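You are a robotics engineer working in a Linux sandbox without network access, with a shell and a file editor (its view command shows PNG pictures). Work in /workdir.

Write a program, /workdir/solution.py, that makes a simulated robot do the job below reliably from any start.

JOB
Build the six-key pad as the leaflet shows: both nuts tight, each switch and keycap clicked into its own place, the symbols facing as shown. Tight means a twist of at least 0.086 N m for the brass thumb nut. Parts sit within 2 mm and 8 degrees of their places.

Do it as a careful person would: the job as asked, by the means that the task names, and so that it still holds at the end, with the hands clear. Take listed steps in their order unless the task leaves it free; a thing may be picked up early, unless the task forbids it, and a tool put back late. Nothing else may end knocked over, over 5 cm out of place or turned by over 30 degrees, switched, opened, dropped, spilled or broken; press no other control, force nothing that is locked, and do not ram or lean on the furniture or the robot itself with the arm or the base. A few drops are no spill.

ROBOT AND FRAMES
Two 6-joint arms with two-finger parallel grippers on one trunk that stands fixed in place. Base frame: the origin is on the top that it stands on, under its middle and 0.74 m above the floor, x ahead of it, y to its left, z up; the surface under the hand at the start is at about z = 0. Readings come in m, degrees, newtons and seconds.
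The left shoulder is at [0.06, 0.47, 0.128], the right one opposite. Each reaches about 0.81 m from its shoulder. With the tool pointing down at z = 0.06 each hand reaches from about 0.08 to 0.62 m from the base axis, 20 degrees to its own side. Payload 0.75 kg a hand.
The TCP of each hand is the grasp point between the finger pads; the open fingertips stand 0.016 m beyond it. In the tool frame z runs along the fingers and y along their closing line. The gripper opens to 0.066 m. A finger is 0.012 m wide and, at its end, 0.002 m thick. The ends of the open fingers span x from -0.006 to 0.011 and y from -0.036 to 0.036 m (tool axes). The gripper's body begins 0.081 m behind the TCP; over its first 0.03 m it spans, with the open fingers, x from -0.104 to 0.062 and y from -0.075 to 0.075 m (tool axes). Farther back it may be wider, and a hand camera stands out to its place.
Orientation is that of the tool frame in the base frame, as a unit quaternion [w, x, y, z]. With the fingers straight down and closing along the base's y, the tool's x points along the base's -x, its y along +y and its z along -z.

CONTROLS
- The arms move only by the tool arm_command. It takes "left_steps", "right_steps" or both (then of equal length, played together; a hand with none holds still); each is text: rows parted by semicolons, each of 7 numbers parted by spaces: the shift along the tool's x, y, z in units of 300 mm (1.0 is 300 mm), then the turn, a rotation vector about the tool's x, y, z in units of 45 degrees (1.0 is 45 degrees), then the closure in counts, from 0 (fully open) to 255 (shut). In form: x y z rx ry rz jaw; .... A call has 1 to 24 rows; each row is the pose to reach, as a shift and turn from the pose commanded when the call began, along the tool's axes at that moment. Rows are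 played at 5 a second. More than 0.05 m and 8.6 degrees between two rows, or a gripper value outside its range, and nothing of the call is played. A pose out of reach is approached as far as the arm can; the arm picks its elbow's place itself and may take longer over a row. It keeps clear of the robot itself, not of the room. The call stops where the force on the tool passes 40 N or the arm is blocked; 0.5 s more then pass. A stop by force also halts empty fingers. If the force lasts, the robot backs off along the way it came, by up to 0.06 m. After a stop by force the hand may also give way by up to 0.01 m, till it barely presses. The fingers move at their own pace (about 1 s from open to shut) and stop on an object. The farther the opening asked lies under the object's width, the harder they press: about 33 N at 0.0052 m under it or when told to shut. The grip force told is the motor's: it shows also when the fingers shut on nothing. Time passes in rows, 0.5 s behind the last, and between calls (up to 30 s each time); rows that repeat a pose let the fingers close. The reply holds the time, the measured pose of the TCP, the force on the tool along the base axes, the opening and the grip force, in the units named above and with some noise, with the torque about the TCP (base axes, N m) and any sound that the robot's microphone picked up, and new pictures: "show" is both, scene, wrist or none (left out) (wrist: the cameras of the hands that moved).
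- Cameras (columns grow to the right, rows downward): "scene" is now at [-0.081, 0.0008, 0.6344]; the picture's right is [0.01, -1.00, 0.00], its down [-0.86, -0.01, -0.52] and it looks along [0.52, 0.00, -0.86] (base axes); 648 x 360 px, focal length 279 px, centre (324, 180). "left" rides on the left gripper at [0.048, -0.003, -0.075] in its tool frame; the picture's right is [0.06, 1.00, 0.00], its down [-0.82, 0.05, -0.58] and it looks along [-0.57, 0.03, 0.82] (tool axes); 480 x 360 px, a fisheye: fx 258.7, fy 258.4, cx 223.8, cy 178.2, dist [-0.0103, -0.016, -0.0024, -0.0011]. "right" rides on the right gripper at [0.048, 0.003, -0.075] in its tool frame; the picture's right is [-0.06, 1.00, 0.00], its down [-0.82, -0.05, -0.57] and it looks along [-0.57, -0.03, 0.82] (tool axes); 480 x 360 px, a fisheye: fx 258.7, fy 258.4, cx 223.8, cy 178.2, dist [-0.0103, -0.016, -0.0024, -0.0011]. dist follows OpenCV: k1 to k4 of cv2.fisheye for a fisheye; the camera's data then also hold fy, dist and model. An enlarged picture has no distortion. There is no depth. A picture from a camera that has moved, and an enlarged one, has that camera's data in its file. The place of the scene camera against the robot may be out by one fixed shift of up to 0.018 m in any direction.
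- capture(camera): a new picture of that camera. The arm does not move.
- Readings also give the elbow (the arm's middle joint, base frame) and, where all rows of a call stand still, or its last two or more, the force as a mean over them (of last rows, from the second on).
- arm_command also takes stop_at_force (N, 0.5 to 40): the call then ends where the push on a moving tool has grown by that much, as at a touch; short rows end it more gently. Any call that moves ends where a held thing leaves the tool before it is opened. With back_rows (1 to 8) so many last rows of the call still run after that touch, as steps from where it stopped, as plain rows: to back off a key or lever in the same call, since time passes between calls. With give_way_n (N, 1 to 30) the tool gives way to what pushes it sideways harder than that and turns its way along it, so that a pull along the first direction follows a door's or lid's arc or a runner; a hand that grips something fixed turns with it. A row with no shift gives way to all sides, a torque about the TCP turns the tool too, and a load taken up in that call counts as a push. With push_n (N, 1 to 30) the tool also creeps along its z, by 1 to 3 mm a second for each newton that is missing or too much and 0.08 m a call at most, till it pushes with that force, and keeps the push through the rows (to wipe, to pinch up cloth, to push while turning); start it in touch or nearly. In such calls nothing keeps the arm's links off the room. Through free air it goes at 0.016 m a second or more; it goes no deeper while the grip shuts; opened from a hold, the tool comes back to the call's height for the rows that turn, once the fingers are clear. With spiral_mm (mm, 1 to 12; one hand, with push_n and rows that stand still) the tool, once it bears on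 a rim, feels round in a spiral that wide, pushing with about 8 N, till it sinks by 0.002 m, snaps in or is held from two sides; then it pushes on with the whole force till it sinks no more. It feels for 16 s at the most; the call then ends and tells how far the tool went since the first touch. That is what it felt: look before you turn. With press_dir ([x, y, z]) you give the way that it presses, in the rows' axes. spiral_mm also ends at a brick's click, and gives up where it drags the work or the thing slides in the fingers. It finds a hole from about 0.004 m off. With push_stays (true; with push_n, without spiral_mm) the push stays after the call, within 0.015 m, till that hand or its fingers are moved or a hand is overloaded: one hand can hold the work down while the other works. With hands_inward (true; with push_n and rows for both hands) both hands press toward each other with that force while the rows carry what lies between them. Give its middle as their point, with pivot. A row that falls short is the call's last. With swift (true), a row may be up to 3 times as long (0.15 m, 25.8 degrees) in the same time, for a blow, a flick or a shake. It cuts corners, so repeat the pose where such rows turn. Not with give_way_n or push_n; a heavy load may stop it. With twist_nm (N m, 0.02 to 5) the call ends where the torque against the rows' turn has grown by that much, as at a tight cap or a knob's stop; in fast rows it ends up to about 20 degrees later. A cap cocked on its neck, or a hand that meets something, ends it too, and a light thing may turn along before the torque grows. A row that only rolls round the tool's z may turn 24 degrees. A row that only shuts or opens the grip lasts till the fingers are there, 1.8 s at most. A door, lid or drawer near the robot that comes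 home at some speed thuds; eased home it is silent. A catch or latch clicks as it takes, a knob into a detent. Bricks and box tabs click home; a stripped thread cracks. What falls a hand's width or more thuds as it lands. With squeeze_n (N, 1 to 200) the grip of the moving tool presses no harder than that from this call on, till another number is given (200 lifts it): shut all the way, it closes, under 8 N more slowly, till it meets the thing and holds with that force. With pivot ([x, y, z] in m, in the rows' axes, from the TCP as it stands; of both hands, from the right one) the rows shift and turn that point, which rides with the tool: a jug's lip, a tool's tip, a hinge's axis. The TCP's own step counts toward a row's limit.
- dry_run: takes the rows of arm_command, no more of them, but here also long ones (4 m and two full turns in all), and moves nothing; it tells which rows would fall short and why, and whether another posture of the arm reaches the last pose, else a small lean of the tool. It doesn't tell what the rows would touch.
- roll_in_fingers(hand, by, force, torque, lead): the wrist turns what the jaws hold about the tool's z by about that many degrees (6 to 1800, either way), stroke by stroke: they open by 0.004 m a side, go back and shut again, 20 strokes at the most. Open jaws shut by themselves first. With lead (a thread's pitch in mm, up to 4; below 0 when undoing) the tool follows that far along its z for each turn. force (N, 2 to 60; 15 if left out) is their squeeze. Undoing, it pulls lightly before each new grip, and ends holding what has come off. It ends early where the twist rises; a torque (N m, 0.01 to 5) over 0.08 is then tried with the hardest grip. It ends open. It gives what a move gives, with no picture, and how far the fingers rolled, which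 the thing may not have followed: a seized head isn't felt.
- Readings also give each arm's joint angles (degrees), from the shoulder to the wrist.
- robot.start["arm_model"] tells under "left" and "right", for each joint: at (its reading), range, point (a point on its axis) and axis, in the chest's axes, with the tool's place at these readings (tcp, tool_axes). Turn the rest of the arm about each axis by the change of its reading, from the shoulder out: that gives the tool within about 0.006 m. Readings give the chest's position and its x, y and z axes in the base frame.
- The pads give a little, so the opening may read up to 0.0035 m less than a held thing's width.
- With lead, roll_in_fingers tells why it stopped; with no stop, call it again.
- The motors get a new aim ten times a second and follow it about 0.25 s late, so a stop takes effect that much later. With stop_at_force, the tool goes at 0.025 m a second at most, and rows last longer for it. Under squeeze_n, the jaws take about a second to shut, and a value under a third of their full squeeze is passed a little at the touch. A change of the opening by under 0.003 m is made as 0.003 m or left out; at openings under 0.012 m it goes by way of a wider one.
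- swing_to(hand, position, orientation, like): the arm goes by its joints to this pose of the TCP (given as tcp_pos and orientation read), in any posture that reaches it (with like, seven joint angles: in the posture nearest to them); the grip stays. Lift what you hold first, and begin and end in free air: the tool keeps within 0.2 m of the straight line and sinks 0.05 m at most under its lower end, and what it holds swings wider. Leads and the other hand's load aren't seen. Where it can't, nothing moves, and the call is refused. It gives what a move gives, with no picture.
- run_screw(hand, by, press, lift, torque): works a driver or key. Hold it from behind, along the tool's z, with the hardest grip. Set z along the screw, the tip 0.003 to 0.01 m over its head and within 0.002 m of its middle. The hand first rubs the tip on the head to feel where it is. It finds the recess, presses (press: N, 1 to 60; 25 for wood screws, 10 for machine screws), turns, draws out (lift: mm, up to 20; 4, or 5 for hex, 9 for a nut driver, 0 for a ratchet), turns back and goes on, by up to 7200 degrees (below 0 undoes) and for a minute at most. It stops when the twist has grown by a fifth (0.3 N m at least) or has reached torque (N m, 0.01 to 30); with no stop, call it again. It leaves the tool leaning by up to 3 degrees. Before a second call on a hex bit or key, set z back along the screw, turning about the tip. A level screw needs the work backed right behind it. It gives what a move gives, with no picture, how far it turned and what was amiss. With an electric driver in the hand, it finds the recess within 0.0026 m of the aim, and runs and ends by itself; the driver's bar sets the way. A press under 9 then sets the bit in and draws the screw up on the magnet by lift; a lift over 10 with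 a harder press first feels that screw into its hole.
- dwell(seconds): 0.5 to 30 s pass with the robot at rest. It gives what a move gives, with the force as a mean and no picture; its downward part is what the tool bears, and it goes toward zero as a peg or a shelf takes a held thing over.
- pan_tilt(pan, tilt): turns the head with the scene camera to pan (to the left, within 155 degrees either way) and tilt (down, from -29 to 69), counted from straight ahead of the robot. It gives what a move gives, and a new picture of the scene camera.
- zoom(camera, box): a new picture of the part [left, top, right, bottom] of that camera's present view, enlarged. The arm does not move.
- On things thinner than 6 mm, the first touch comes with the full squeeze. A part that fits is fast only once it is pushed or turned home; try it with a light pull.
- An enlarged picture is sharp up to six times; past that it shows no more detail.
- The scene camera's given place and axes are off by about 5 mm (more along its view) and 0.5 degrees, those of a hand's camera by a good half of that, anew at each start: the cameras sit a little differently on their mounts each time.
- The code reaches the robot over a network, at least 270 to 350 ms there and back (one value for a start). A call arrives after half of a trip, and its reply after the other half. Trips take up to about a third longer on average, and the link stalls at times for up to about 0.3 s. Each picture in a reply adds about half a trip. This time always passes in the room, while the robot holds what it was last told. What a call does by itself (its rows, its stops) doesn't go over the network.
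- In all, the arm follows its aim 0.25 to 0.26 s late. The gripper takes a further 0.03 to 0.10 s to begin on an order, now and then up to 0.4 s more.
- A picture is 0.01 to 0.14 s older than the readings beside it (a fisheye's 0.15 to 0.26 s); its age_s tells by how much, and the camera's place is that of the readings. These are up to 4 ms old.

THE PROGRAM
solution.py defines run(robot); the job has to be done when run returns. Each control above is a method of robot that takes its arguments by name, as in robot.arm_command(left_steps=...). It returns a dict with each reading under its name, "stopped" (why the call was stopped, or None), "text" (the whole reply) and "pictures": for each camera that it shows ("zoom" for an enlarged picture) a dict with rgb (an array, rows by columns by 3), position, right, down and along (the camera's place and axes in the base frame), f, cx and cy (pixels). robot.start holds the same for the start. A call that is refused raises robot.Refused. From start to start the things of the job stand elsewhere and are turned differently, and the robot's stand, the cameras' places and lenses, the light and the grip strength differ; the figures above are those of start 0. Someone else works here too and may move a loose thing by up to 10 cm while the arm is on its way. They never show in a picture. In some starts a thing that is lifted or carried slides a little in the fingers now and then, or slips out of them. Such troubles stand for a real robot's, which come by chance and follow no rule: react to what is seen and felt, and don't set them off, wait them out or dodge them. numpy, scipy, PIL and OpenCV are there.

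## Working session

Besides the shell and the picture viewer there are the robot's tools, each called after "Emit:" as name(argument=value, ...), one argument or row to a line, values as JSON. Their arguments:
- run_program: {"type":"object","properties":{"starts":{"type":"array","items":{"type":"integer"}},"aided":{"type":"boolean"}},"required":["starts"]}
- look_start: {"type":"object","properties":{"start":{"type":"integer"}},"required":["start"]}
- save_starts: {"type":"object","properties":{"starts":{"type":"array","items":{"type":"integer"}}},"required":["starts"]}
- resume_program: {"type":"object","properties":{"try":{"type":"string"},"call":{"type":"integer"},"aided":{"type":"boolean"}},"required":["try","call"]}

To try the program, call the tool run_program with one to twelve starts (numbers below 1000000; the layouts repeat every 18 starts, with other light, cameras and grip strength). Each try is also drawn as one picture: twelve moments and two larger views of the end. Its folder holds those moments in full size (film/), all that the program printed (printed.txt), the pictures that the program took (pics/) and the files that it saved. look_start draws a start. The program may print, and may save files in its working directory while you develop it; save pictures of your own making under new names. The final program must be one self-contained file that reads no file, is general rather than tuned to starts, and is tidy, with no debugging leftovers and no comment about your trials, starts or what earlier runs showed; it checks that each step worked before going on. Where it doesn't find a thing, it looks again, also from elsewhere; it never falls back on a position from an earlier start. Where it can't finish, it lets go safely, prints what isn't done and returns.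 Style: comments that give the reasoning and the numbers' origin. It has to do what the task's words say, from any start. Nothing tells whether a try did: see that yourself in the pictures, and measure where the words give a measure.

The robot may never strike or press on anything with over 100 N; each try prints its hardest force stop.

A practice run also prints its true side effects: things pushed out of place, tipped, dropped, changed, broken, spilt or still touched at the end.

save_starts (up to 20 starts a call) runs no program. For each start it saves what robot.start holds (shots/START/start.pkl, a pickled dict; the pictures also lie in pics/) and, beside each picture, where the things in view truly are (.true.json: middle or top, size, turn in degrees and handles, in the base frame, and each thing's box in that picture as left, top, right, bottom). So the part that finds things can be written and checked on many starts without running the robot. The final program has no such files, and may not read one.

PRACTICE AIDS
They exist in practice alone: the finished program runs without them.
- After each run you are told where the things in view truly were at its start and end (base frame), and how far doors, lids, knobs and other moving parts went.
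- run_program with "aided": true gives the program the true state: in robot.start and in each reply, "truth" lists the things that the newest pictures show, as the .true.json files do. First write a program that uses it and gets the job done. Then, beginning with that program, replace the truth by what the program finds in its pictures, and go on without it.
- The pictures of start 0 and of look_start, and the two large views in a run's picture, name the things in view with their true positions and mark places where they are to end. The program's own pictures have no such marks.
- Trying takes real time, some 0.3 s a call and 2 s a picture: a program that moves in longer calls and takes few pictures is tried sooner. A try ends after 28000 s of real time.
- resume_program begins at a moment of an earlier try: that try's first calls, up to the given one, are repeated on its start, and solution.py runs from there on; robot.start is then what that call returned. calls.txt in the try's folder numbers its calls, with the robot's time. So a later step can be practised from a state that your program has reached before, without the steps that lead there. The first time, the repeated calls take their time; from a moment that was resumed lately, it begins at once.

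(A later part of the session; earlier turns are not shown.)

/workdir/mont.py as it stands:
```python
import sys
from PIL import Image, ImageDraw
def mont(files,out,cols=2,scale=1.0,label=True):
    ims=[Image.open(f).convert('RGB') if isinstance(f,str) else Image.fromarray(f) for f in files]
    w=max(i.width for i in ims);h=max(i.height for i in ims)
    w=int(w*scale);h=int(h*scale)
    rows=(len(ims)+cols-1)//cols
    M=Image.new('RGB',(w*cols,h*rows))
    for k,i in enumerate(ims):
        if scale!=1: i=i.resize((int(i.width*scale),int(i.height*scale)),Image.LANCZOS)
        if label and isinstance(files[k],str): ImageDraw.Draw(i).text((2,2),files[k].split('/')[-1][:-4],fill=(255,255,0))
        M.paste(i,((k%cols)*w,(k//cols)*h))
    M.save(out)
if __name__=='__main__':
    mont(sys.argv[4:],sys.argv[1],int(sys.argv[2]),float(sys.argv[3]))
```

```bash
cd /workdir; cat src/g_hand.py src/h_plan.py
```

```text
from f_survey import *


# ---------------------------------------------------------------- one hand: moving, gripping, looking

FULL_GAP = 66.0                         # mm, at a closure of 0 counts
TIPS = shift(3.4 * MM, 0, 15.8 * MM)    # the fingers' ends, from the TCP
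WRIST = 0.215                           # from the fingers' ends back to the wrist's middle
FINGER, GRIPPER = finger_body(), gripper_body()


class Hand:
    """An arm with its gripper and camera.

    The readings come from the motors and are off by millimetres and degrees, so two chains
    are kept: `told` is what the robot believes, `chain` is calibrated with the camera. Poses
    outside this class are the calibrated ones.
    """

    # How large each error tends to be: joint zeros (degrees), the arm's stand, the fingers.
    ERRORS = np.r_[0.8, 0.7, 0.7, 2.3, 1.0, 3.0, [2.5 * MM] * 3, [0.5 * DEG] * 3,
                   0.5 * MM, 0.5 * MM, 1.2 * MM, [0.3 * DEG] * 3]

    def __init__(self, robot, side, room):
        self.robot, self.side, self.room = robot, side, room
        self.told, self.chain = Chain(robot.start, side), Chain(robot.start, side)
        self.shoulder = self.told.points[1]
        self.sense = np.sign(self.told.axes[5] @ self.told.home[:3, 2])     # of the last joint, to drive a nut down
        self.lens = Picture(robot.start["pictures"][side])
        self.camera = inverse(self.told.home @ TIPS) @ self.lens.pose
        self.chain.flange = TIPS
        self.opening = FULL_GAP
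        self.held, self.grasp = None, None      # the part in the fingers, and its pose in the tool's frame
        self.note(robot.start)
        self.order, self.adrift = reading(robot.start, side), True

    def set_errors(self, x):
        self.chain.offsets = x[:6]
        self.chain.mount = shift(*self.shoulder) @ from_vector(x[6:12]) @ shift(*-self.shoulder)
        self.chain.flange = TIPS @ from_vector(x[12:])

    def viewpoint(self, q):
        return self.chain.tool(q) @ self.camera

    @property
    def pose(self):
        return self.chain.tool(self.q)

    @property
    def spin(self):
        return self.q[5] * self.sense

    def note(self, reply):
        # The joints read to 0.04 degrees and the TCP to 0.1 mm, so the latter refines the former.
        angles = np.array(reply[self.side + "_joint angles"])[JOINTS]
        T, J = self.told.jacobian(angles)
        miss = reply[self.side + "_tcp_pos"] - T[:3, 3]
        self.q = angles + J[:3].T @ np.linalg.solve(J[:3] @ J[:3].T + (0.1 * MM / 0.04) ** 2 * np.eye(3), miss)
        self.gap, self.push = reply[self.side + "_finger_gap"] / MM, reply[self.side + "_wrist_force"][2]
        self.moved = True
        return self.listen(reply)

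    def listen(self, reply):
        heard = "".join(line for line in reply["text"].splitlines() if line.startswith("heard"))
        if isinstance(self.held, (Switch, Cap)) and ("snap" in heard or "click" in heard):
            self.held.fast = True
        return reply

    # ---- what is within reach, and what is in the way

    def stretch(self, goal):
        return float(np.linalg.norm(apply(goal, (0, 0, -WRIST)) - self.shoulder))

    def headroom(self, q):
        return float(np.minimum(q - self.told.limits[:, 0], self.told.limits[:, 1] - q).min())

    def joints(self, goal, spare=1.0):
        """Joint angles for a pose, with the elbow up and the wrist bent down, or None.

        A plan keeps the whole `spare` from the arm's limits, since the pose will yet be corrected.
        """
        if self.stretch(goal) > 0.606 - 3 * MM * spare:     # the length of upper arm and forearm
            return None
        toward = apply(goal, (0, 0, -WRIST)) - self.shoulder
        q = np.array([self.told.axes[0, 2] * bearing(toward), 20.0, 55, 0, 100, 0])
        home, _, axes = self.chain.frames(q)
        q[5] = to_vector(goal @ inverse(home))[3:] @ axes[5] / DEG
        q = self.chain.solve(goal, q)
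        if q is None:
            return None
        q = wrap(q)
        return q if min(self.headroom(q) / 3, q[2] / 12, q[4] / 15) > spare else None

    def allows(self, goal, gap):
        """Whether the robot would go to a pose, with 3 mm to spare: it gives the arm's foot and the mast a wide berth."""
        for foot, berth in ((self.shoulder, 0.22), (0, 0.11)):
            inward = (foot - goal[:3, 3]) * (1, 1, 0)
            if np.linalg.norm(inward) < berth:
                q = self.joints(shift(*unit(inward) * 3 * MM) @ goal)
                self.anchor()
                return q is not None and "short" not in self.robot.dry_run(**self.rows([self.told.tool(q)], gap))["text"]
        return True

    def clearance(self, poses, gap, *but, load=None):
        """The least room that the gripper, and the points `load` in it, have at these poses.

        Places are less certain far from the fingertips, so the hull grows by 6 % of that distance.
        """
        finger = FINGER + (0, gap / 2 * MM, 0)
        points = np.r_[finger, finger * (1, -1, 1), GRIPPER, np.zeros((0, 3)) if load is None else load]
        radii = -0.06 * points[:, 2].clip(None, 0)
        points, radii = np.r_[points, [(0, 0, -z) for z in (0.15, 0.18, 0.21, 0.23)]], np.r_[radii, [0.05] * 4]
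        placed = [apply(T, points) for T in poses]
        # The forearm runs from the wrist toward the elbow, roughly level.
        placed = [np.r_[p, p[-2] + np.outer((0.05, 0.1, 0.15, 0.2), unit((self.shoulder - p[-2]) * (1, 1, 0)))]
                  for p in placed]
        placed, radii = np.concatenate(placed), np.tile(np.r_[radii, [0.045] * 4], len(poses))
        return float((self.room.clearance(placed, *but, limit=0.09) - radii).min()), float((placed[:, 2] - radii).min())

    # ---- moving

    def anchor(self):
        """Rows count from the last order, which a stop leaves unknown: gives a known one again."""
        if not self.adrift:
            return
        order = self.told.tool(self.q - self.told.slack(self.q)[0])
        x, y, z, w = Rotation.from_matrix(order[:3, :3]).as_quat()
        try:
            self.note(self.robot.swing_to(hand=self.side, position=order[:3, 3].tolist(), orientation=[w, x, y, z]))
        except self.robot.Refused:
            return
        self.order, self.adrift = order, False

    def rows(self, poses, gap):
        """The argument that orders these poses, as the robot counts them, at an opening of `gap` mm."""
        closure = round(255 * (1 - gap / FULL_GAP))
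        steps = [to_vector(inverse(self.order) @ T) / ((0.3,) * 3 + (45 * DEG,) * 3) for T in poses]
        return {self.side + "_steps": ";".join(" ".join(f"{v:.6f}" for v in step) + f" {closure}" for step in steps)}

    def play(self, poses, may_stop=False, **options):
        reply = self.note(self.robot.arm_command(**self.rows(poses, self.opening), **options))
        self.order = poses[-1]
        if reply["stopped"] or "push_n" in options or "out of reach" in reply["text"]:
            self.order, self.adrift = reading(reply, self.side), True
        if reply["stopped"] and not may_stop:
            raise Trouble(reply["stopped"])
        return reply["stopped"]

    def send(self, orders, **options):
        """Plays joint orders as rows, each within a row's limits of 0.05 m and 8.6 degrees."""
        goals, stopped = [self.told.tool(q) for q in orders], None
        while goals and not stopped:
            # A row's turn is told from the call's start, so a call keeps under half a turn.
            poses = [self.order]
            while goals and len(poses) <= 21:
                last = poses[-1]
                rows = int(max(distance(last, goals[0]) / 0.047, angle(last, goals[0]) / 8.3)) + 1
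                poses.append(goals.pop(0) if rows == 1 else last @ from_vector(to_vector(inverse(last) @ goals[0]) / rows))
            stopped = self.play(poses[1:], **options)
        return stopped

    def follow(self, path, **options):
        """Leads the joints along a path, ordering ahead of it by their sag and friction."""
        orders, last, way = [], self.q, 0
        for q in path:
            sag, friction = self.told.slack(q)
            way, last = np.clip(way + (q - last) / 0.1, -1, 1), q      # friction sets in within 0.1 degrees
            orders.append(q - sag + friction * way)
        return self.send(orders, **options)

    def line(self, goal, step):
        """The joint path of a straight move, `step` metres a row."""
        start = self.pose
        n = int(max(distance(start, goal) / step, angle(start, goal) / 6)) + 1
        twist, path = to_vector(inverse(start) @ goal), [self.q]
        for i in range(1, n + 1):
            q = self.chain.solve(start @ from_vector(twist * i / n), path[-1])
            if q is None or self.headroom(q) < 0:
                raise Trouble("a straight move leaves the arm's reach")
            path.append(q)
        return path[1:]

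    def glide(self, goal, step=0.012, **options):
        return self.follow(self.line(goal, step), **options)

    def raised(self, q, height):
        """Joint angles with the fingertips lifted to a height, drawn inward where the reach asks for it."""
        T = self.chain.tool(q)
        if T[2, 3] >= height:
            return q
        inward = unit((self.shoulder - T[:3, 3]) * (1, 1, 0))
        for back in (0, 0.015, 0.04, -0.03):
            goal = shift(*inward * back + (0, 0, height - T[2, 3])) @ T
            lifted = self.chain.solve(goal, q) if self.stretch(goal) < 0.6 else None
            if lifted is not None and self.headroom(lifted) > 1 and lifted[4] > 10:
                return lifted
        return q - (0, (height - T[2, 3]) / 0.4 / DEG, 0, 0, 0, 0)

    def routes(self, end):
        """Ways to the joint angles `end` as lists of corners, the shortest first."""
        if distance(self.pose, self.chain.tool(end)) < 0.05:
            yield [end]
        for height in (0.06, 0.085, 0.12):
            yield [self.raised(self.q, height), self.raised(end, height), end]
        # With the arm drawn in to 0.33 m, the gripper can turn clear of the mast and the leaflet.
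        for height in (0.06, 0.1):
            start, stop = self.raised(self.q, height), self.raised(end, height)
            yield [start, np.array([start[0], -4, 92, 0, 92, start[5]]), np.array([stop[0], -4, 92, 0, 92, stop[5]]), stop, end]

    def travel(self, goal, margin=0.012):
        """Goes to a pose by the first way that keeps `margin` from all things, or the roomiest."""
        end = self.joints(goal, spare=0.2)
        if end is None:
            raise Trouble("a pose is out of reach")
        load = None if self.held is None else apply(self.grasp, self.held.shape.samples(6 * MM))
        gap = max(self.gap, self.opening)

        def room(path):
            return min(self.clearance([self.chain.tool(q) for q in path], gap, self.held, load=load))

        enough, best = min(margin, room([self.q]), room([end])) - MM, (-1.0, None)
        for corners in self.routes(end):
            path, fine = [], []
            for a, b in zip([self.q] + corners, corners):
                span = distance(self.chain.tool(a), self.chain.tool(b)) / 0.035
                n = int(max(span, angle(self.chain.tool(a), self.chain.tool(b)) / 8, np.abs(b - a).max() / 7)) + 1
                # The arm is two rows late, so a corner is held that long.
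                path += list(np.linspace(a, b, n + 1)[1:]) + [b] * 2 * bool(np.abs(b - a).max() > 0.5)
                fine += list(np.linspace(a, b, 2 * n + 1)[1:])
            best = max(best, (room(fine), path), key=lambda way: way[0])
            if best[0] >= enough:
                break
        if best[0] < min(enough, 2 * MM) - MM:
            raise Trouble("there is no free way")
        self.anchor()
        self.follow(best[1])

    def lift(self, metres):
        self.follow(np.linspace(self.q, self.raised(self.q, self.pose[2, 3] + metres), 5)[1:])

    def park(self):
        """Beside the work, where the arm hides nothing from the scene camera."""
        goal = shift(0.3, 0.96 * self.shoulder[1], 0.19) @ DOWN
        if distance(self.pose, goal) > 0.03:
            self.travel(goal)
        self.adrift = True      # a stop of the other arm may change this one's order, too

    def settle(self, goal, across, upright, points=Piece.marks, tries=8):
        """Corrects the pose till the given points of the tool are within these distances of their places.

        The joints stick and slip by some 0.2 degrees, so each try lands anew, about 0.6 mm off.
        The fewer tries are left, the less choosy it pays to be.
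        """
        for tried, ease in enumerate(np.linspace(1, 1.5, tries) ** 2):
            self.anchor()
            self.rest()
            miss = (apply(goal, points) - apply(self.pose, points)) / ease
            if np.linalg.norm(miss[:, :2], axis=1).max() < across and abs(miss[:, 2].mean()) < upright:
                return
            self.glide(goal)
            # Friction does not account for a miss that stays this large.
            self.adrift |= tried == 2 and distance(self.pose, goal) > 2 * MM

    def press(self, goal, *newtons, **options):
        """Bears straight down at `goal` with each force for a row.

        The soft joints are springs: each is ordered ahead by what its share of the force bends it.
        An order that simply lies deeper would also shove sideways, by half as much.
        """
        q = self.chain.solve(goal, self.q)
        if q is None:
            raise Trouble("a pose is out of reach")
        sag, friction = self.told.slack(q)
        levers = -self.chain.jacobian(q)[1][2] / DEG * (0, 1, 1, 0, 0, 0)
        return self.send([q - sag + (friction * np.sign(levers) + GIVE * levers * force) * (force > 0)
                          for force in newtons], **options)

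    def hold(self, rows=1, **options):
        """Repeats the last order, as while the fingers move."""
        return self.play([self.order] * rows, **options)

    def roll(self, degrees, step=23.0, **options):
        """Turns the wrist's last joint alone, so that the rest of the arm stays put."""
        n = int(abs(degrees) / step) + 1
        for rows in np.array_split(np.arange(n), max((n - 1) // 24, abs(degrees) // 170) + 1):
            stopped = self.play([self.order @ turn("z", degrees / n * (i + 1)) for i in range(len(rows))], **options)
            if stopped:
                return stopped
        return None

    def open(self, gap):
        self.opening, self.held = min(gap, FULL_GAP), None
        self.hold(may_stop=True)

    def grip(self, newtons):
        self.opening = 0.0
        self.hold(squeeze_n=newtons)

    # ---- looking

    def rest(self):
        """Lets the arm come to a stand: it creeps on for a moment after a move."""
        if self.moved:
            self.note(self.robot.dwell(seconds=0.5))
        self.moved = False

    def look(self, points, margin):
        """An enlarged picture of the points and `margin` around them (sharp up to six times: 80 pixels)."""
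        self.rest()
        viewpoint = self.viewpoint(self.q)
        seen = apply(inverse(viewpoint), points)
        pixels, size = self.lens.pixels(seen), np.array([self.lens.width, self.lens.height])
        low, high = pixels.min(0).clip(0, size), pixels.max(0).clip(0, size)
        half = np.clip((high - low).max() / 2 + margin * self.lens.focal[0] / np.linalg.norm(seen.mean(0)), 40, 150)
        middle = np.clip((low + high) / 2, half + 1, size - half - 1)
        reply = self.listen(self.robot.zoom(camera=self.side, box=np.r_[middle - half, middle + half].tolist()))
        picture = Picture(reply["pictures"]["zoom"])
        picture.pose = viewpoint
        return picture

    def screen(self, point, radius, *but):
        """What may hide something within `radius` of a point: the fingers, their load and other things."""
        screen = self.room.screen(point, radius, self.held, *but).add(finger_screen(self.gap), self.pose, edges=False)
        if self.held is not None and self.held not in but:
            screen.add(self.held.shape, self.pose @ self.grasp, edges=False)
        return screen

    def find_fingers(self):
        """The camera sits about 3 mm off its given place; the fingers' outline shows where."""
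        guesses = [shift(*self.camera[:3, 2] * depth * MM) for depth in range(-8, 9, 2)]
        for gap in (FULL_GAP, 45, 25):
            self.open(gap)
            fingers = finger_shape(self.gap)
            picture = self.look(apply(self.pose, fingers.edges[:, :3]), 0.02)
            picture.pose = self.camera
            fit = search(picture, fingers, guesses, 10 * MM, 0.6 * MM, lambda _, T: near(3 * MM, 0.3)(np.eye(4), T))
            if fit.share > 0.75:
                self.camera = inverse(fit.pose) @ self.camera
                return
        raise Trouble(f"the {self.side} camera does not show the fingers")
from g_hand import *


# ---------------------------------------------------------------- choosing grasps and places

BACK = 0.03             # the hand comes in along its fingers from this far
UPRIGHT = 45            # a part that tilts less than this can be taken as it is to be seated
LEAN = (-42, 30)        # so far the hand can lean at the table, with its camera or its bracket low


class Grasp:
    """A way for a hand to hold a part: the tool's pose in the part's frame, and widths in mm."""

    def __init__(self, hand, purpose, tool, width, opening, cost):
        self.hand, self.purpose, self.tool = hand, purpose, tool
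        self.width, self.opening, self.cost = width, opening, cost


def next_rest(part, tilted):
    """The pose, one step nearer to upright, to lay a piece down in."""
    return max((rest for rest in part.rests if rest < tilted - 20), default=0.0)


def board_holds(board, T):
    for (x, y, yaw, width), (i, z), lean in product(board.places, enumerate(board.depths), (0, 12, -12, 24, -24)):
        place = shift(x * MM, y * MM) @ turn("z", yaw)
        # Where a board leans across the jaws, the hand goes along with only two thirds of that.
        slope = np.arcsin((T @ place)[2, 1]) / DEG
        for roll, flip in product((0,) if abs(slope) < 10 else (0, -slope / 3), (0, 180)):
            depth = z + 2 * abs(np.sin(lean * DEG)) - width / 2 * abs(np.tan(roll * DEG))
            yield ((x / 35) ** 2 + (y / 20) ** 2 + (lean / 12) ** 2 + i * i * 0.7 + abs(roll) / 4, width,
                   place @ shift(z=depth * MM) @ turn("x", roll) @ turn("y", lean) @ turn("z", flip) @ DOWN)


def seat_holds(piece, facing):
    """The fingers lie along the piece's axis."""
    # A nut sits on the axis of the wrist's roll, and the others in the middle of the pads.
    aside, leans = (-TIPS[0, 3], (0,)) if isinstance(piece, Nut) else (0, (0, 10, -10, 20, -20))
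    for lean in leans:
        tips = shift(aside, 0, piece.tips + 5 * MM * abs(np.sin(lean * DEG)))
        yield (lean / 8) ** 2, piece.width, facing @ tips @ turn("y", lean) @ DOWN


def roll_holds(piece, level, tilted):
    """The fingers lean toward the piece's top, so that leaning the other way stands it up."""
    for lean in np.copysign((42, 37, 32), tilted):
        after = np.clip(lean - tilted + np.copysign(next_rest(piece, abs(tilted)), tilted), *LEAN)
        yield ((lean + after - sum(LEAN)) / 12) ** 2, piece.width, level @ turn("y", lean) @ DOWN @ shift(z=2 * MM)


def move_holds(piece, level, tilted, slope):
    """The fingers come from above, with level jaws, however the piece slopes across them."""
    # Close by the robot the hand can hardly turn, and may have to take a piece by its corners.
    askews = (0,) if isinstance(piece, Nut) else (0, 15, -15, 28, -28, 40, -40)
    for lean in (0, 12, -12, 24, -24, 36, -36):
        for askew, (cost, depth) in product(askews, ((0, 2), (4, -1), (9, -3.5))):
            yield (cost + (lean / 20) ** 2 + abs(askew) / 2.5 + abs(slope) / 8,
                   piece.width * (1 + min(abs(askew) + abs(slope), 35) / 75),
                   level @ turn("x", -slope) @ turn("z", askew) @ turn("y", lean) @ DOWN @ shift(z=depth * MM))
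        if isinstance(piece, Switch) and 80 < abs(tilted) < 120 and abs(slope) < 20:
            # Close by a wall, it can still be had between its stem and its pin, 18.7 mm apart.
            yield (6 + (lean / 20) ** 2, 18.7,
                   shift(z=0.9 * MM) @ level @ turn("z", 90) @ turn("y", lean) @ DOWN @ shift(z=4.5 * MM))


def piece_holds(piece, T, purpose):
    """Ways to "seat" a piece, to "roll" it over or just to "move" it, by each pair of its sides."""
    round_ = isinstance(piece, Nut)
    first = bearing(T[2, :2]) if round_ and tilt(T) > UPRIGHT else 0
    for yaw in first + np.arange(0, 360, 30 if round_ and abs(T[2, 2]) > 0.7 else 90):
        facing = turn("z", yaw)
        up = (T @ facing)[2, :3]
        tilted, slope = np.arctan2(-up[0], up[2]) / DEG, np.arcsin(np.clip(up[1], -1, 1)) / DEG
        level = facing @ shift(*piece.middle) @ turn("y", -tilted)
        if purpose == "move" and abs(slope) < 46:
            yield from move_holds(piece, level, tilted, slope)
        elif abs(slope) < 20:
            yield from seat_holds(piece, facing) if purpose == "seat" else roll_holds(piece, level, tilted)


def holds(part, T, purpose):
    """Ways to hold a part at pose T, the simplest first: a cost, the width and the tool's pose in its frame."""
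    found = board_holds(part, T) if isinstance(part, Board) else piece_holds(part, T, purpose)
    return sorted(found, key=lambda hold: hold[0])


def strain(hand, goal, gap, part, way=None):
    """How awkward a tool pose is: about 0 for an easy one, and infinite where it can't be had.

    The hand comes along its fingers, or straight down by `way` metres.
    """
    before = goal @ shift(z=-BACK) if way is None else shift(z=way) @ goal
    if max(hand.stretch(goal), hand.stretch(before)) > 0.602:
        return np.inf
    room, height = hand.clearance([goal, pose(goal[:3, :3], (goal[:3, 3] + before[:3, 3]) / 2), before], gap, part)
    if room < 0.4 * MM or height < -0.3 * MM:
        return np.inf
    q = hand.joints(goal)
    if q is None or hand.joints(before) is None:
        return np.inf
    excess = np.array([(hand.stretch(goal) - 0.53) / 0.028, (40 - q[4]) / 10, abs(q[3]) / 70, abs(q[5]) / 250,
                       (10 - hand.headroom(q)) / 4, (4 * MM - room) / (1.8 * MM), (0.6 * MM - height) / MM])
    return float((excess.clip(0) ** 2).sum())


def release_height(part, tool, width):
    """Fingertips that reach far under a board have to let it go higher up on the studs."""
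    if not isinstance(part, Board):
        return 0.0
    return max(0.0, (part.depths[0] - 1) * MM - apply(tool, rect(11, width, 0) * MM)[:, 2].min())


def choose_seat(hand, part, tool, width):
    """The strain at the least awkward of a part's like-looking seats, and that seat in the pad's frame."""
    best, height = (np.inf, None), release_height(part, tool, width)
    if height > part.landing:
        return best
    for yaw in np.linspace(0, 360, 1 if isinstance(part, Board) else min(part.turns, 12), endpoint=False):
        seat = part.seat @ turn("z", yaw)
        # On switches and caps the jaws close across the row, where there is room.
        if isinstance(part, (Board, Nut)) or abs((seat @ tool)[1, 1]) > 0.7:
            cost = strain(hand, shift(z=height) @ hand.room.base.pose @ seat @ tool, width + 8, part, part.entry + 0.012)
            best = min(best, (cost, seat), key=lambda found: found[0])
    return best


def best_grasp(hands, part, T, purpose, limit=np.inf):
    """The least costly grasp of a part at pose T, or None."""
    low = apply(T, part.shape.corners)[:, 2].min()
    if low < 1.5 * MM:      # it lies on the table, whatever the cameras make of its height
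        T = shift(z=-low) @ T
    best = None
    for cost, width, tool in holds(part, T, purpose):
        cost += 5 * sum(distance(T @ tool, bad) < 5 * MM and angle(T @ tool, bad) < 8 for bad in part.bad_grasps)
        for hand in hands:
            for spare in (12, 8, 5):        # mm by which the jaws open wider than the part
                total = cost + (12 - spare) / 5
                if total >= limit:
                    break
                total += strain(hand, T @ tool, width + spare, part)
                if total < limit and purpose == "seat":
                    total += choose_seat(hand, part, tool, width)[0]
                if total < limit:
                    if not hand.allows(T @ tool, width + spare):
                        break
                    best, limit = Grasp(hand, purpose, tool, width, width + spare, total), total
    return best


def seating_costs(hands, part):
    """For each hand, the least that seating a part costs it, however well the part lies."""
    return {hand: min(cost + choose_seat(hand, part, tool, width)[0]
                      for cost, width, tool in holds(part, np.eye(4), "seat")[:24]) for hand in hands}


def next_grasp(hands, part, T, limit=np.inf):
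    """The grasp that takes a part at pose T a step on toward its seat, or None."""
    return best_grasp(hands, part, T, "seat" if tilt(T) < UPRIGHT else "roll", limit)


def choose_grasp(hands, part):
    """Takes a part a step on if that is easy enough, and else moves it to a better place first."""
    least = min(seating_costs(hands, part).values())
    if least == np.inf:
        raise Trouble("neither hand can reach its seat")
    onward = next_grasp(hands, part, part.pose)
    if onward is not None and part.by_seat(hands[0].room.base.pose):
        return onward
    # What it is worth to save a move, in units of strain; a thin board is hard to get up again.
    worth = (10 if isinstance(part, Board) else 4) + least * (tilt(part.pose) < UPRIGHT)
    limit = np.inf if onward is None else onward.cost - worth
    return best_grasp(hands, part, part.pose, "move", limit) or onward


def free_spots(hand, taker, part):
    """Bare places on the table that both hands reach, the best first."""
    xs, ys = np.meshgrid(np.arange(0.06, 0.47, 0.01), np.arange(-0.3, 0.301, 0.01))
    points = np.c_[xs.ravel(), ys.ravel(), np.full(xs.size, 2 * MM)]
    room = hand.room.clearance(points, part, limit=0.06)
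    costs = ((0.06 - room) / 0.02) ** 2 + np.linalg.norm(points - hand.pose[:3, 3], axis=1) / 0.25
    for arm in (hand, taker):
        reach = np.linalg.norm(points - arm.shoulder, axis=1)
        costs += ((reach - 0.53).clip(0) / 0.028) ** 2 + ((0.36 - reach).clip(0) / 0.05) ** 2
    costs[room < 0.02] = np.inf
    while costs.min() < 30:
        best = points[costs.argmin()]
        yield best
        costs[np.linalg.norm(points - best, axis=1) < 0.025] = np.inf


def laying(hand, rest):
    """The pose in which to let the held part go on the table, so that it lies tilted by `rest`."""
    part, tool = hand.held, inverse(hand.grasp)
    # Of the sides that it can lie on, the one that leaves the hand most nearly upright and the jaws level.
    first = -bearing(tool[:2, 1]) if isinstance(part, Nut) else 0
    R = min((turn("y", rest) @ turn("z", first + yaw) @ tool for yaw in range(0, 360, 90)),
            key=lambda R: R[2, 2] + abs(R[2, 1]))
    # Where the hand cannot lean far enough, the part tips the rest of the way by itself.
    lean = bearing((-R[2, 2], R[2, 0]))
    R = R @ turn("y", np.clip(lean, *LEAN) - lean)
    # Fingertips that reach under the part touch the table first.
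    points = np.r_[apply(R @ hand.grasp, part.shape.corners), apply(R, rect(11, hand.gap + 14, 0) * MM)]
    return shift(z=-points[:, 2].min()) @ R @ hand.grasp


def choose_spot(hands, hand, rest):
    """A pose on the table for the part in the hand, from which the next step is easy."""
    part, tool, laid = hand.held, inverse(hand.grasp), laying(hand, rest)
    seating = seating_costs(hands, part)
    taker = min(hands, key=lambda other: seating[other] - (other is hand))
    best, limit, outline = None, np.inf, part.shape.samples(8 * MM)
    for tried, spot in enumerate(islice(free_spots(hand, taker, part), 40)):
        for yaw in range(0, 360, 15 if isinstance(part, Board) else 30):
            T = shift(*spot[:2]) @ turn("z", yaw) @ laid
            room = hand.room.clearance(apply(T, outline), part).min()
            cost = tried * 0.2 + (max(0, 0.014 - room) / 0.005) ** 2 if room > 4 * MM else np.inf
            if cost < limit:
                cost += strain(hand, T @ tool, hand.gap + 10, part, 0.02)
            if cost < limit:
                onward = next_grasp([taker], part, part.settled(T), min(limit - cost, 15 + seating[taker]))
                cost += 50 if onward is None else onward.cost
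            if cost < limit:
                best, limit = T, cost
        if limit < tried * 0.5 + 1 + seating[taker] * (rest < UPRIGHT):
            break
    if best is None:
        raise Trouble("there is no place to put it down")
    return best
```

```bash
cd /workdir; d=runs/044_start202/ov; python mont.py /tmp/m.png 3 1.0 $d/009.jpg $d/011.jpg $d/018.jpg $d/020.jpg $d/022.jpg $d/039.jpg; cat dev/rp.py; cat dev/trial.py
```

```text
"""replay helpers: the original picture of an overlay"""
from dv import *
from k_job import *
_J={}
def ov(run,s,n):
    d='/workdir/runs/%03d_start%d/'%(run,s)
    if d not in _J: _J[d]=[(f,json.load(open(f))) for f in glob.glob(d+'pics/*_zoom.json')]
    call,p,shape,st,screen,fit=pickle.load(open(d+'ov/%03d.pkl'%n,'rb'))
    jpg=cv2.imread(d+'ov/%03d.jpg'%n).astype(np.float32); best=(1e9,None)
    for f,j in _J[d]:
        if abs(j['f']-p.focal[0])<.06 and abs(j['cx']-.5-p.centre[0])<.06 and abs(j['cy']-.5-p.centre[1])<.06:
            im=cv2.imread(f[:-4]+'png')
            if im.shape==jpg.shape: best=min(best,(float(np.abs(im-jpg).mean()),f))
    p.rgb=cv2.imread(best[1][:-4]+'png')[...,::-1].copy(); p.smooth=cv2.GaussianBlur(p.rgb.astype(np.float32),(0,0),1)
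    return p,shape,st,screen,fit
if __name__=='__main__':
    ims=[]
    for s,n in ((152,155),(139,137),(139,139),(140,171),(140,173)):
        p,shape,st,screen,fit=ov(43,s,n)
        for (g,re),pr in zip(st,(near(3*MM,8),near(5*MM,12))):
            f=search_closely(p,shape,g,re,.45*MM,pr,screen,min(3+len(g)//8,16)); print(s,n,p.rgb.shape,'grain %.3f'%(p.grain(f.pose[:3,3])*1e3),'%.2f/%d'%(f.share,f.count),show(inverse(st[0][0][1])@f.pose))
        o=Outline(p,shape,f.pose,5,screen); o.match(2); m,_=o.misfit(f.pose); im=cv2.resize(p.rgb,None,fx=1.4,fy=1.4)
        for u,w,e in zip(o.pixels*1.4,o.weights,m): cv2.circle(im,(int(u[0]),int(u[1])),2,(255,0,0) if abs(e)>1 else (0,255,0) if w>.3 else (255,255,0),-1)
        ims.append(im[100:600,100:580])
    grid(ims,'m.png',5,.75)
"""dev wrapper: logs every step of src/k_job.py into trace.txt and saves overlays"""
import sys,time,traceback,os,pickle,builtins
sys.path.insert(0,'/workdir/dev')
SRC=os.environ.get('SRC','/workdir/src')
from dv import *
import k_job,j_skills,i_sight,h_plan,g_hand,f_survey
from k_job import *
MODS=[k_job,j_skills,i_sight,h_plan,g_hand,f_survey]
F=None; S={'n':0,'t':0,'pic':0,'depth':0,'truth':{}}
def L(*a):
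    F.write('[%4d %6.1f] '%(S['n'],S['t'])+'  '*S['depth']+' '.join(str(x) for x in a)+'\n'); F.flush()
class Spy:
    def __init__(s,robot): s._r=robot; s.start=robot.start; s.Refused=robot.Refused
    def __getattr__(s,name):
        def f(**k):
            if S['t']>S.get('limit',1e9) or S.get('troubles',0)>S.get('most',99) or os.path.exists('/workdir/dev/STOP'): S['limit']=1e9; S['most']=99; raise Enough()
            try: r=getattr(s._r,name)(**k)
            except s.Refused as e: L('REFUSED',name,e); raise
            S['n']+=1; S['t']=r.get('time',S['t'])
            if 'left_wrist_force' in r: S['last']=r
            t=r.get('truth')
            if t:
                S['now']=t if isinstance(t,list) else t['things']
                for x in S['now']: S['truth'][x['name']]=x
            extra=[l for l in r.get('text','').split('\n') if l and not l.startswith(('time','left_','right_','chest','head ','head_','left joints','right joints'))] if name not in('zoom','capture','pan_tilt') else [l for l in r.get('text','').split('\n') if l.startswith('heard')]
            if name=='dry_run': S['dry']=S.get('dry',0)+1; extra=[]
            if extra: L('*',name,[e.replace('; the commanded pose is now the measured one','') for e in extra])
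            return r
        return f
def patch(name,after=None,before=None):
    orig=getattr(k_job,name)
    def f(*a,**k):
        if before: before(*a,**k)
        S['depth']+=1
        try: r=orig(*a,**k)
        finally: S['depth']-=1
        if after: after(r,*a,**k)
        return r
    for m in MODS:
        if hasattr(m,name): setattr(m,name,f)
def method(cls,name,after=None,before=None,indent=1):
    orig=getattr(cls,name)
    def f(*a,**k):
        if before: before(*a,**k)
        S['depth']+=indent
        try: r=orig(*a,**k)
        finally: S['depth']-=indent
        if after: after(r,*a,**k)
        return r
    setattr(cls,name,f)
def overlay(pic,shape,T,screen):
    S['pic']+=1; os.makedirs('ov',exist_ok=True)
    im=pic.rgb if T is None else draw(pic,shape,T,screen=screen,step=6)
    cv2.imwrite('ov/%03d.jpg'%S['pic'],im[...,::-1],[cv2.IMWRITE_JPEG_QUALITY,85]); return S['pic']
def fit_done(r,pic,shape,stages,screen,passes=0,good=0):
    S['lastpic']=pic
    S['fit']='ov%d %s'%(overlay(pic,shape,r.pose if r else stages[0][0][0],screen),'%.2f/%d'%(r.share,r.count) if r else 'NONE')
    if r is None or r.share<.68: L('LOW',S['fit'])
    p=copy.copy(pic); p.rgb=p.smooth=None
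    pickle.dump((S['n'],p,shape,[(g,re) for g,re,_ in stages[:2]],screen,r),open('ov/%03d.pkl'%S['pic'],'wb'))
def pieces_before(v,room,pieces,tumbled,changed):
    if not tumbled: return
    os.makedirs('ov',exist_ok=True); k='ov/sv%d'%S['n']; cv2.imwrite(k+'.png',v.rgb[...,::-1])
    if changed is not None: cv2.imwrite(k+'_ch.png',(changed*255).astype(np.uint8))
    p=copy.copy(v); p.rgb=p.smooth=None; p.poses=None
    pickle.dump((p,[(t.pose,t.mounted,t.bad_leads) for t in [room.leaflet,room.tray,*room.stands,room.base,*room.parts]],S.get('now')),open(k+'.pkl','wb'))
def pieces_done(r,v,room,pieces,tumbled,changed):
    if tumbled:
        for p in pieces: L('LEAD','changed' if changed is not None else 'edges',p.name,None if p.pose is None else (apply(p.pose,p.middle)*1e3).round(0),None if p.pose is None else round(tilt(p.pose)),'true',[(t['centre'],t['tilt']) for t in S['truth'].values() if p.name.split()[0] in t['name'] and p.name.split()[-1][-3:] in t['name'] or 'nut' in p.name and 'nut' in t['name']])
def frc(h): r=S['last']; return 'F%s Tz%.2f gap%.1f'%(r[h.side+'_wrist_force'],r[h.side+'_wrist_torque'][2],h.gap)
def off(part,pad): seat=pad@part.seat; return '%s aside %.2f h %.2f'%(show(inverse(seat)@part.like(part.pose,seat)),*(x*1e3 for x in part.standing(pad)))
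def true(p): return [(t['name'][-5:],t['centre'],t['yaw'],t['tilt']) for t in S.get('now',[]) if t['name'] in('keypad base','keypad circuit board','switch plate')]
def keep(key): return lambda h,*a,**k: S.__setitem__(key,{'T':a[0].pose if a and hasattr(a[0],'shape') else None,'G':h.grasp,'B':h.room.base.pose})
def col(p):
    if not isinstance(p,Piece): return ''
    pic=S['lastpic']; med=np.median(pic.smooth.reshape(-1,3)[::7],axis=0)+1
    c=colour_seen(pic,np.broadcast_to(med,pic.smooth.shape),p,p.pose); return 'colour %s med %s misfit %.1f'%(c.round(0),med.round(0),colour_misfit(c,p.colour))
class Enough(BaseException): pass
def number(): return int(os.getcwd().rstrip('/').split('start')[-1].split('/')[0]) if 'start' in os.getcwd() else -1
def install():
    patch('best_fit',fit_done)
    patch('sight_loose',lambda r,h,p,re:L('loose',S['fit'],show(inverse(S['a']['T'])@p.pose),'at',p.pose[:3,3]*1e3,'tilt %.0f'%tilt(p.pose),col(p),S.pop('sym','')),keep('a'))
    patch('sight_held',lambda r,h,*a:L('held',S['fit'],show(inverse(S['b']['G'])@h.grasp),'gap %.1f'%h.gap,S.pop('sym','')),keep('b'))
    patch('sight_pad',lambda r,h,p:L('pad',S['fit'],show(inverse(S['c']['B']@p.seat)@r@p.seat)),keep('c'))
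    patch('sight_layers',lambda r,h:L('LAYERS',S['fit'],show(inverse(h.room.base.pose)@r@h.room.base.pose)[[0,1,5]]))
    patch('believable',lambda r,h,pic,p,sc,f:(S.pop('sym',''),r or f.share<FAIR or L('UNBELIEVABLE','%.2f/%d'%(f.share,f.count),f.pose[:3,3]*1e3,'tilt %.0f'%tilt(f.pose),'clear %.1f'%(h.room.clearance(apply(f.pose,[p.middle]),p)[0]*1e3))))
    patch('find_again',lambda r,v,room,t:t is room.base and r is not None or L('again',t.name,None if r is None else show(inverse(t.pose)@r).round(0)))
    patch('find_pieces',pieces_done,pieces_before)
    patch('sight_both',lambda r,h:L('both',off(h.held,r),frc(h)))
    patch('sight_seated',lambda r,h,p:L('seated',p.name,S['fit'],off(p,r),true(p) if isinstance(p,Board) else ''))
    patch('symbol_match',lambda r,*a:S.setdefault('sym',[]).append(round(float(r),2)))
    patch('choose_grasp',lambda g,H,p:L('grasp',None if g is None else '%s %s %.1f open %.0f %s'%(g.hand.side,g.purpose,g.cost,g.opening,g.tool[:3,3]*1e3),'dry %d'%S.pop('dry') if 'dry' in S else ''))
    patch('choose_spot',lambda T,H,h,rest:L('spot',T[:3,3]*1e3,rest))
    patch('close_on',lambda r,h,*a:L('closed',frc(h)))
    patch('free_roll',lambda r,*a:L('roll range',r))
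    patch('stroke',lambda r,h,d,s,tw:L('stroke',round(d),s,tw,r,'spin %.0f'%h.spin,frc(h)))
    patch('click_home',lambda r,h:L('click',h.held.fast,frc(h)))
    patch('calibrate',lambda r,s:L('cal',len(s),r[-1].round(1),'max',r.max().round(1),[c.chain.offsets for c in {s[-1].camera} if hasattr(c,'chain')]))
    method(Hand,'settle',lambda r,h,g,*a,**k:L('settle',show(inverse(g)@h.pose)))
    method(Hand,'press',lambda r,h,g,*a,**k:L('press',a,frc(h),((h.pose[:3,3]-g[:3,3])*1e3)))
    method(Hand,'travel',lambda r,h,g,*a,**k:L('travel',h.side,g[:3,3]*1e3,h.q.round(0)))
    method(Hand,'find_fingers',lambda r,h:L('fingers',h.camera[:3,3]*1e3))
    method(Job,'advance',None,lambda j,p:L('=====',p.name,'cpu %.0f'%time.process_time()))
    method(Job,'survey',lambda r,j,**k:L('survey missing',[t.name for t in [j.room.base,j.room.tray,*j.room.stands,*j.room.parts] if t.pose is None],'base',None if j.room.base.pose is None else show(j.room.base.pose)))
    method(Job,'free_hands',None,lambda j:L('free hands'))
    method(Job,'hunt',None,lambda j,t:L('hunt',t.name))
    patch('tamp',lambda r,h,c:L('TAMP',c.fast))
    method(Job,'__init__',lambda r,j,robot:S.__setitem__('job',j))
    def say(*a): S['troubles']=S.get('troubles',0)+1; L('PRINT',*a); builtins.print('%.0fs'%S['t'],*[str(x)[:150] for x in a])
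    k_job.print=say
def main(robot,body=None,limit=1e9,most=99):
    S.update(limit=limit,most=most)
    global F; F=open('trace.txt','w'); install(); t0=time.time(); R=Spy(robot)
    try: (body or k_job.run)(R)
    except Enough: L('ENOUGH'); print('stopped early; mounted',sum(p.mounted for p in S['job'].room.parts))
    except Exception: L(traceback.format_exc()); print(traceback.format_exc()[-600:])
    S.update(limit=1e9,most=99); t=robot.capture(camera='scene').get('truth'); pickle.dump(t if isinstance(t,list) or t is None else t['things'],open('truth_end.pkl','wb'))
    print('sim %.0f s, real %.0f s, cpu %.0f s, calls %d'%(S['t'],time.time()-t0,time.process_time(),S['n']))
```

View /tmp/m.png

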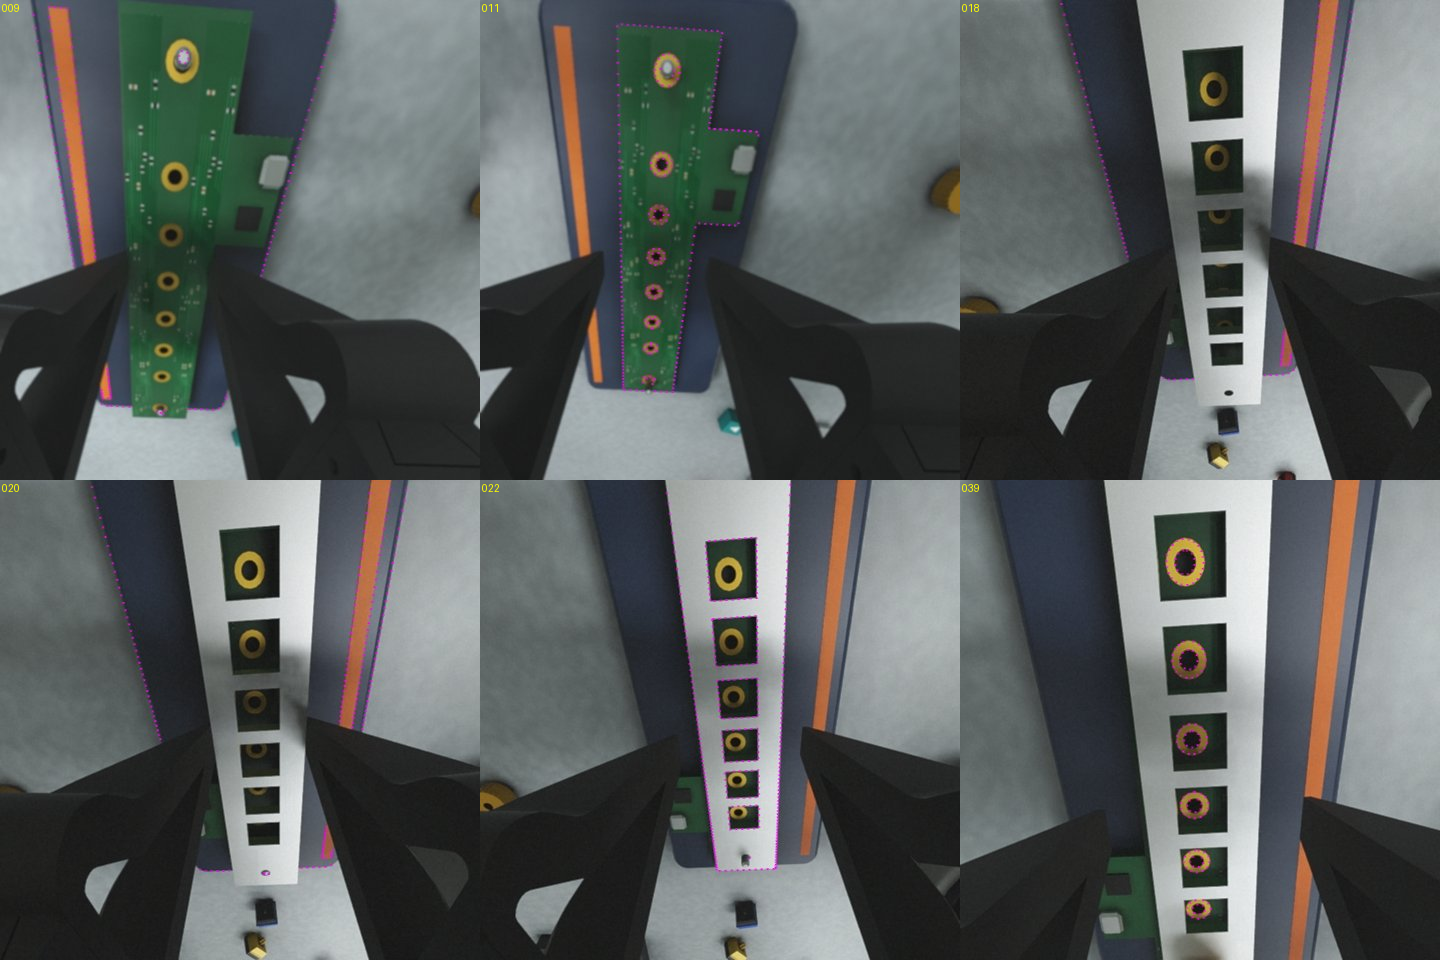

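```bash
cd /workdir; ls runs/044_start202 ; ls runs/044_start202/pics | sed -n 1,10p; sed -n 185,202p runs/044_start202/calls.txt | cut -c1-250; cat src/b_shapes.py | sed -n 1,200p
```

```text
calls.txt
film
film.png
ov
pics
printed.txt
solution.py
trace.txt
truth_end.pkl
000_left.json
000_left.png
000_right.json
000_right.png
000_scene.json
000_scene.png
001_scene.json
001_scene.png
007_scene.json
007_scene.png
185 299.7 s dwell
186 301.8 s arm_command
187 303.1 s dwell
188 303.5 s zoom
189 304.4 s zoom
190 306.2 s arm_command
191 307.5 s dwell
192 308.6 s arm_command
193 310.0 s dwell
194 311.5 s arm_command
195 312.5 s arm_command
196 314.0 s arm_command
197 315.7 s arm_command
198 317.0 s dwell
199 317.4 s zoom
200 318.2 s zoom
201 323.4 s arm_command
202 323.7 s capture
from a_geometry import *


# ---------------------------------------------------------------- wire models

def rect(w, d, z, x=0.0, y=0.0):
    return np.array([[x + w / 2, y + d / 2, z], [x - w / 2, y + d / 2, z],
                     [x - w / 2, y - d / 2, z], [x + w / 2, y - d / 2, z]])


def ring(r, z, x=0.0, y=0.0, n=24):
    a = np.arange(n) * 2 * np.pi / n
    return np.c_[x + r * np.cos(a), y + r * np.sin(a), np.full(n, z)]


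class Shape:
    """What a camera can see of a thing: straight edges, and convex solids that hide edges.

    Built in millimetres, kept in metres. An edge is a row of its two ends and, on a round
    wall, the normals of the two facets beside it: such an edge shows only on the outline.
    """

    def __init__(self):
        self.edges = np.zeros((0, 12))
        self.solids, self.hulls = [], []      # each solid's planes, and its corners
        self.corners = np.zeros((0, 3))

    @property
    def radius(self):
        return np.linalg.norm(self.edges[:, :3], axis=1).max()

    def line(self, a, b, normals=(0,) * 6):
        self.edges = np.r_[self.edges, [np.r_[np.multiply(a, MM), np.multiply(b, MM), normals]]]
        return self

    def loop(self, points):
        for a, b in zip(points, np.roll(points, -1, 0)):
            self.line(a, b)
        return self

    def solid(self, *outlines):
        points = np.concatenate(outlines) * MM
        self.solids.append(np.unique(ConvexHull(points).equations.round(7), axis=0))
        self.hulls.append(points)
        self.corners = np.r_[self.corners, points]
        return self

    def prism(self, low, high, smooth=False, loops=(True, True)):
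        self.solid(low, high)
        for outline, drawn in zip((low, high), loops):
            if drawn:
                self.loop(outline)
        n = unit(np.cross(np.roll(low, -1, 0) - low, high - low))
        for i in range(len(low)):
            self.line(low[i], high[i], np.r_[n[i - 1], n[i]] if smooth else (0,) * 6)
        return self

    def box(self, w, d, bottom, top, x=0.0, y=0.0, loops=(True, True)):
        return self.prism(rect(w, d, bottom, x, y), rect(w, d, top, x, y), loops=loops)

    def add(self, other, T=np.eye(4), edges=True):
        """Joins another shape at pose T; without its edges it only hides things."""
        R = T[:3, :3]
        if edges:
            e = other.edges
            moved = np.c_[apply(T, e[:, :3]), apply(T, e[:, 3:6]), e[:, 6:9] @ R.T, e[:, 9:] @ R.T]
            self.edges = np.r_[self.edges, moved]
            self.corners = np.r_[self.corners, apply(T, other.corners)]
        self.solids += [planes @ inverse(T) for planes in other.solids]
        return self

    def hides(self, points, eye):
        """Which of the points are hidden from the eye (both in the shape's frame)."""
        hidden = np.zeros(len(points), bool)
        for planes in self.solids:
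            # Clip each line of sight against the solid, shrunk so that its own edges stay out.
            depth = points @ planes[:, :3].T + planes[:, 3] + 0.06 * MM
            rate = (eye - points) @ planes[:, :3].T
            rate[np.abs(rate) < 1e-12] = 1e-12
            t = -depth / rate
            hidden |= np.where(rate < 0, t, 0).max(1).clip(0) < np.where(rate > 0, t, 1).min(1).clip(None, 1)
        return hidden

    def samples(self, step):
        """Points along all edges, no more than `step` apart."""
        return np.concatenate([np.linspace(a, b, int(np.linalg.norm(a - b) / step) + 2)[1:]
                               for a, b in zip(self.edges[:, :3], self.edges[:, 3:6])])

    def clearance(self, points):
        """How far each point stays outside the solids, at least; negative inside one."""
        return np.min([(points @ planes[:, :3].T + planes[:, 3]).max(1) for planes in self.solids], axis=0)


# All sizes (mm) were measured by fitting these models to enlarged hand-camera pictures.
# The pad's frame: origin under the base's middle, x along the row of keys, orange stripe at -y.
STUD_X = (-75.0, 75.0)
KEY_X = tuple(19.0 * (i - 2.5) for i in range(6))
DECK_Z, SEAT_Z, STUD_TOP = 15.0, 19.0, 31.0
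BOARD_THICK, PLATE_THICK, NUT_HEIGHT, CAP_HEIGHT = 1.6, 5.0, 12.0, 11.0
HOUSING_TOP, STEM_TOP = 6.65, 10.93
PLATE_TOP = SEAT_Z + BOARD_THICK + PLATE_THICK


def rounded(w, d, r, z):
    arc = ring(r, 0, n=16)
    return np.array([corner + arc[(4 * i + k) % 16]
                     for i, corner in enumerate(rect(w - 2 * r, d - 2 * r, z)) for k in range(5)])


def base_shape():
    foot, rim, deck = rounded(189.8, 83.9, 8, 1), rounded(189.8, 83.9, 8, 12), rounded(186.2, 80.1, 6.5, DECK_Z)
    s = Shape().solid(foot, rim, deck)
    # The chamfer's edges count only against the table: the near ones are faint and mislead.
    for i in range(len(rim)):
        wall, chamfer = (unit(np.cross(rim[i] - rim[i - 1], up)) for up in ((0, 0, 1), deck[i] - rim[i]))
        s.line(rim[i - 1], rim[i], np.r_[wall, chamfer]).line(deck[i - 1], deck[i], np.r_[chamfer, 0, 0, 1])
    for y in (-9, 9):
        s.box(120, 3.1, DECK_Z, 18.7, y=y)
    for x in STUD_X:
        s.prism(ring(6.03, DECK_Z, x, n=6), ring(6.03, 18.9, x, n=6))
        s.prism(ring(2.05, SEAT_Z, x, n=12), ring(2.05, STUD_TOP - 1.1, x, n=12), True, (False, False))
        s.prism(ring(2.05, STUD_TOP - 1.1, x, n=12), ring(1.22, STUD_TOP, x, n=12), True, (False, True))
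    return s.loop(rect(170.2, 5.15, DECK_Z + 0.05, y=-33.95))


def rings_shape(places):
    """The circuit board's holes with their gilt rings."""
    s = Shape()
    for x in places:
        s.loop(ring(4.1, BOARD_THICK, x, n=16)).loop(ring(2.3 if x in STUD_X else 2.16, BOARD_THICK, x, n=16))
    return s


def board_shape():
    top = BOARD_THICK
    s = rings_shape(STUD_X + KEY_X).solid(rect(170, 32, 0), rect(170, 32, top))
    s.solid(rect(34, 20, 0, -43, 24), rect(34, 20, top, -43, 24))      # the tab
    s.solid(rect(28, 13, top, -43, 27), rect(28, 13, 5, -43, 27))      # the socket and the chip on it
    s.solid(rect(110, 8, -1.8), rect(110, 8, 0))                       # the switches' sockets underneath
    outline = np.array([(85, 16), (-26, 16), (-26, 34), (-60, 34), (-60, 16), (-85, 16), (-85, -16), (85, -16)])
    for z in (0, top):
        s.loop(np.c_[outline, np.full(8, z)])
    return s


def plate_shape():
    top, hole = PLATE_THICK, 14.24
    s = Shape().box(170, 32, 0, top)
    for x in STUD_X:
        s.loop(ring(2.2, top, x, n=16))
    for x in KEY_X:
        s.loop(rect(hole, hole, top, x))
    # The holes can be seen through: only two rails and the bars between them hide anything.
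    ends = np.r_[-85, np.add.outer(KEY_X, (-hole / 2, hole / 2)).ravel(), 85].reshape(-1, 2)
    bars = [(b - a, 32, (a + b) / 2, 0) for a, b in ends] + [(170, 16 - hole / 2, 0, y * (8 + hole / 4)) for y in (-1, 1)]
    s.solids = [Shape().box(w, d, 0, top, x, y).solids[0] for w, d, x, y in bars]
    return s


def nut_shape():
    s = Shape().prism(ring(9, 3), ring(9, NUT_HEIGHT), True).loop(ring(2.42, NUT_HEIGHT, n=16))
    return s.solid(ring(4, 0, n=8), ring(4, 3, n=8))


def plus(long, short, z):
    a, b = long / 2, short / 2
    return np.array([(x * c - y * s, x * s + y * c, z) for c, s in ((1, 0), (0, 1), (-1, 0), (0, -1))
                     for x, y in ((a, -b), (a, b), (b, b))])


def switch_shape():
    """Origin in the middle of the flange's underside, which comes to lie on the plate."""
    s = Shape().prism(ring(1.25, -7.9, n=12), ring(1.82, -5.05, n=12), True, (False, False))
    s.prism(rect(12.24, 12.24, -5.05), rect(14, 14, -3.27), loops=(True, False))
    s.box(14, 14, -3.27, 0, loops=(False, False)).box(15.62, 15.62, 0.04, 1.07, loops=(True, False))
    s.prism(rect(14.75, 14.75, 1.07), rect(13.46, 13.46, HOUSING_TOP))
    s.loop(rect(6.72, 6.72, HOUSING_TOP + 0.2)).loop(plus(4, 1.35, STEM_TOP))
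    for w, d in ((4, 1.35), (1.35, 4)):
        s.prism(rect(w, d, HOUSING_TOP), rect(w, d, STEM_TOP), True, (False, False))
    return s


def triangle(back, point):
    return np.array([(back, -3.83, 0), (point, 0, 0), (back, 3.83, 0)])


def cap_shape(symbol=()):
    s = Shape().prism(rect(17.8, 17.8, 0), rect(15.5, 15.5, CAP_HEIGHT))
    for outline in symbol:
        s.loop(outline + (0, 0, CAP_HEIGHT + 0.1))
    return s


SYMBOLS = {"white": [triangle(4.97, 0), triangle(0, -4.97)],
           "teal": [triangle(-2.94, 4.43)],
           "grey": [triangle(-4.97, 0), triangle(0, 4.97)],
           "orange": [rect(6.44, 6.44, 0)],
           "black": [rect(8.8, 2.08, 0)],
           "pink": [plus(8.8, 2.08, 0)]}
```

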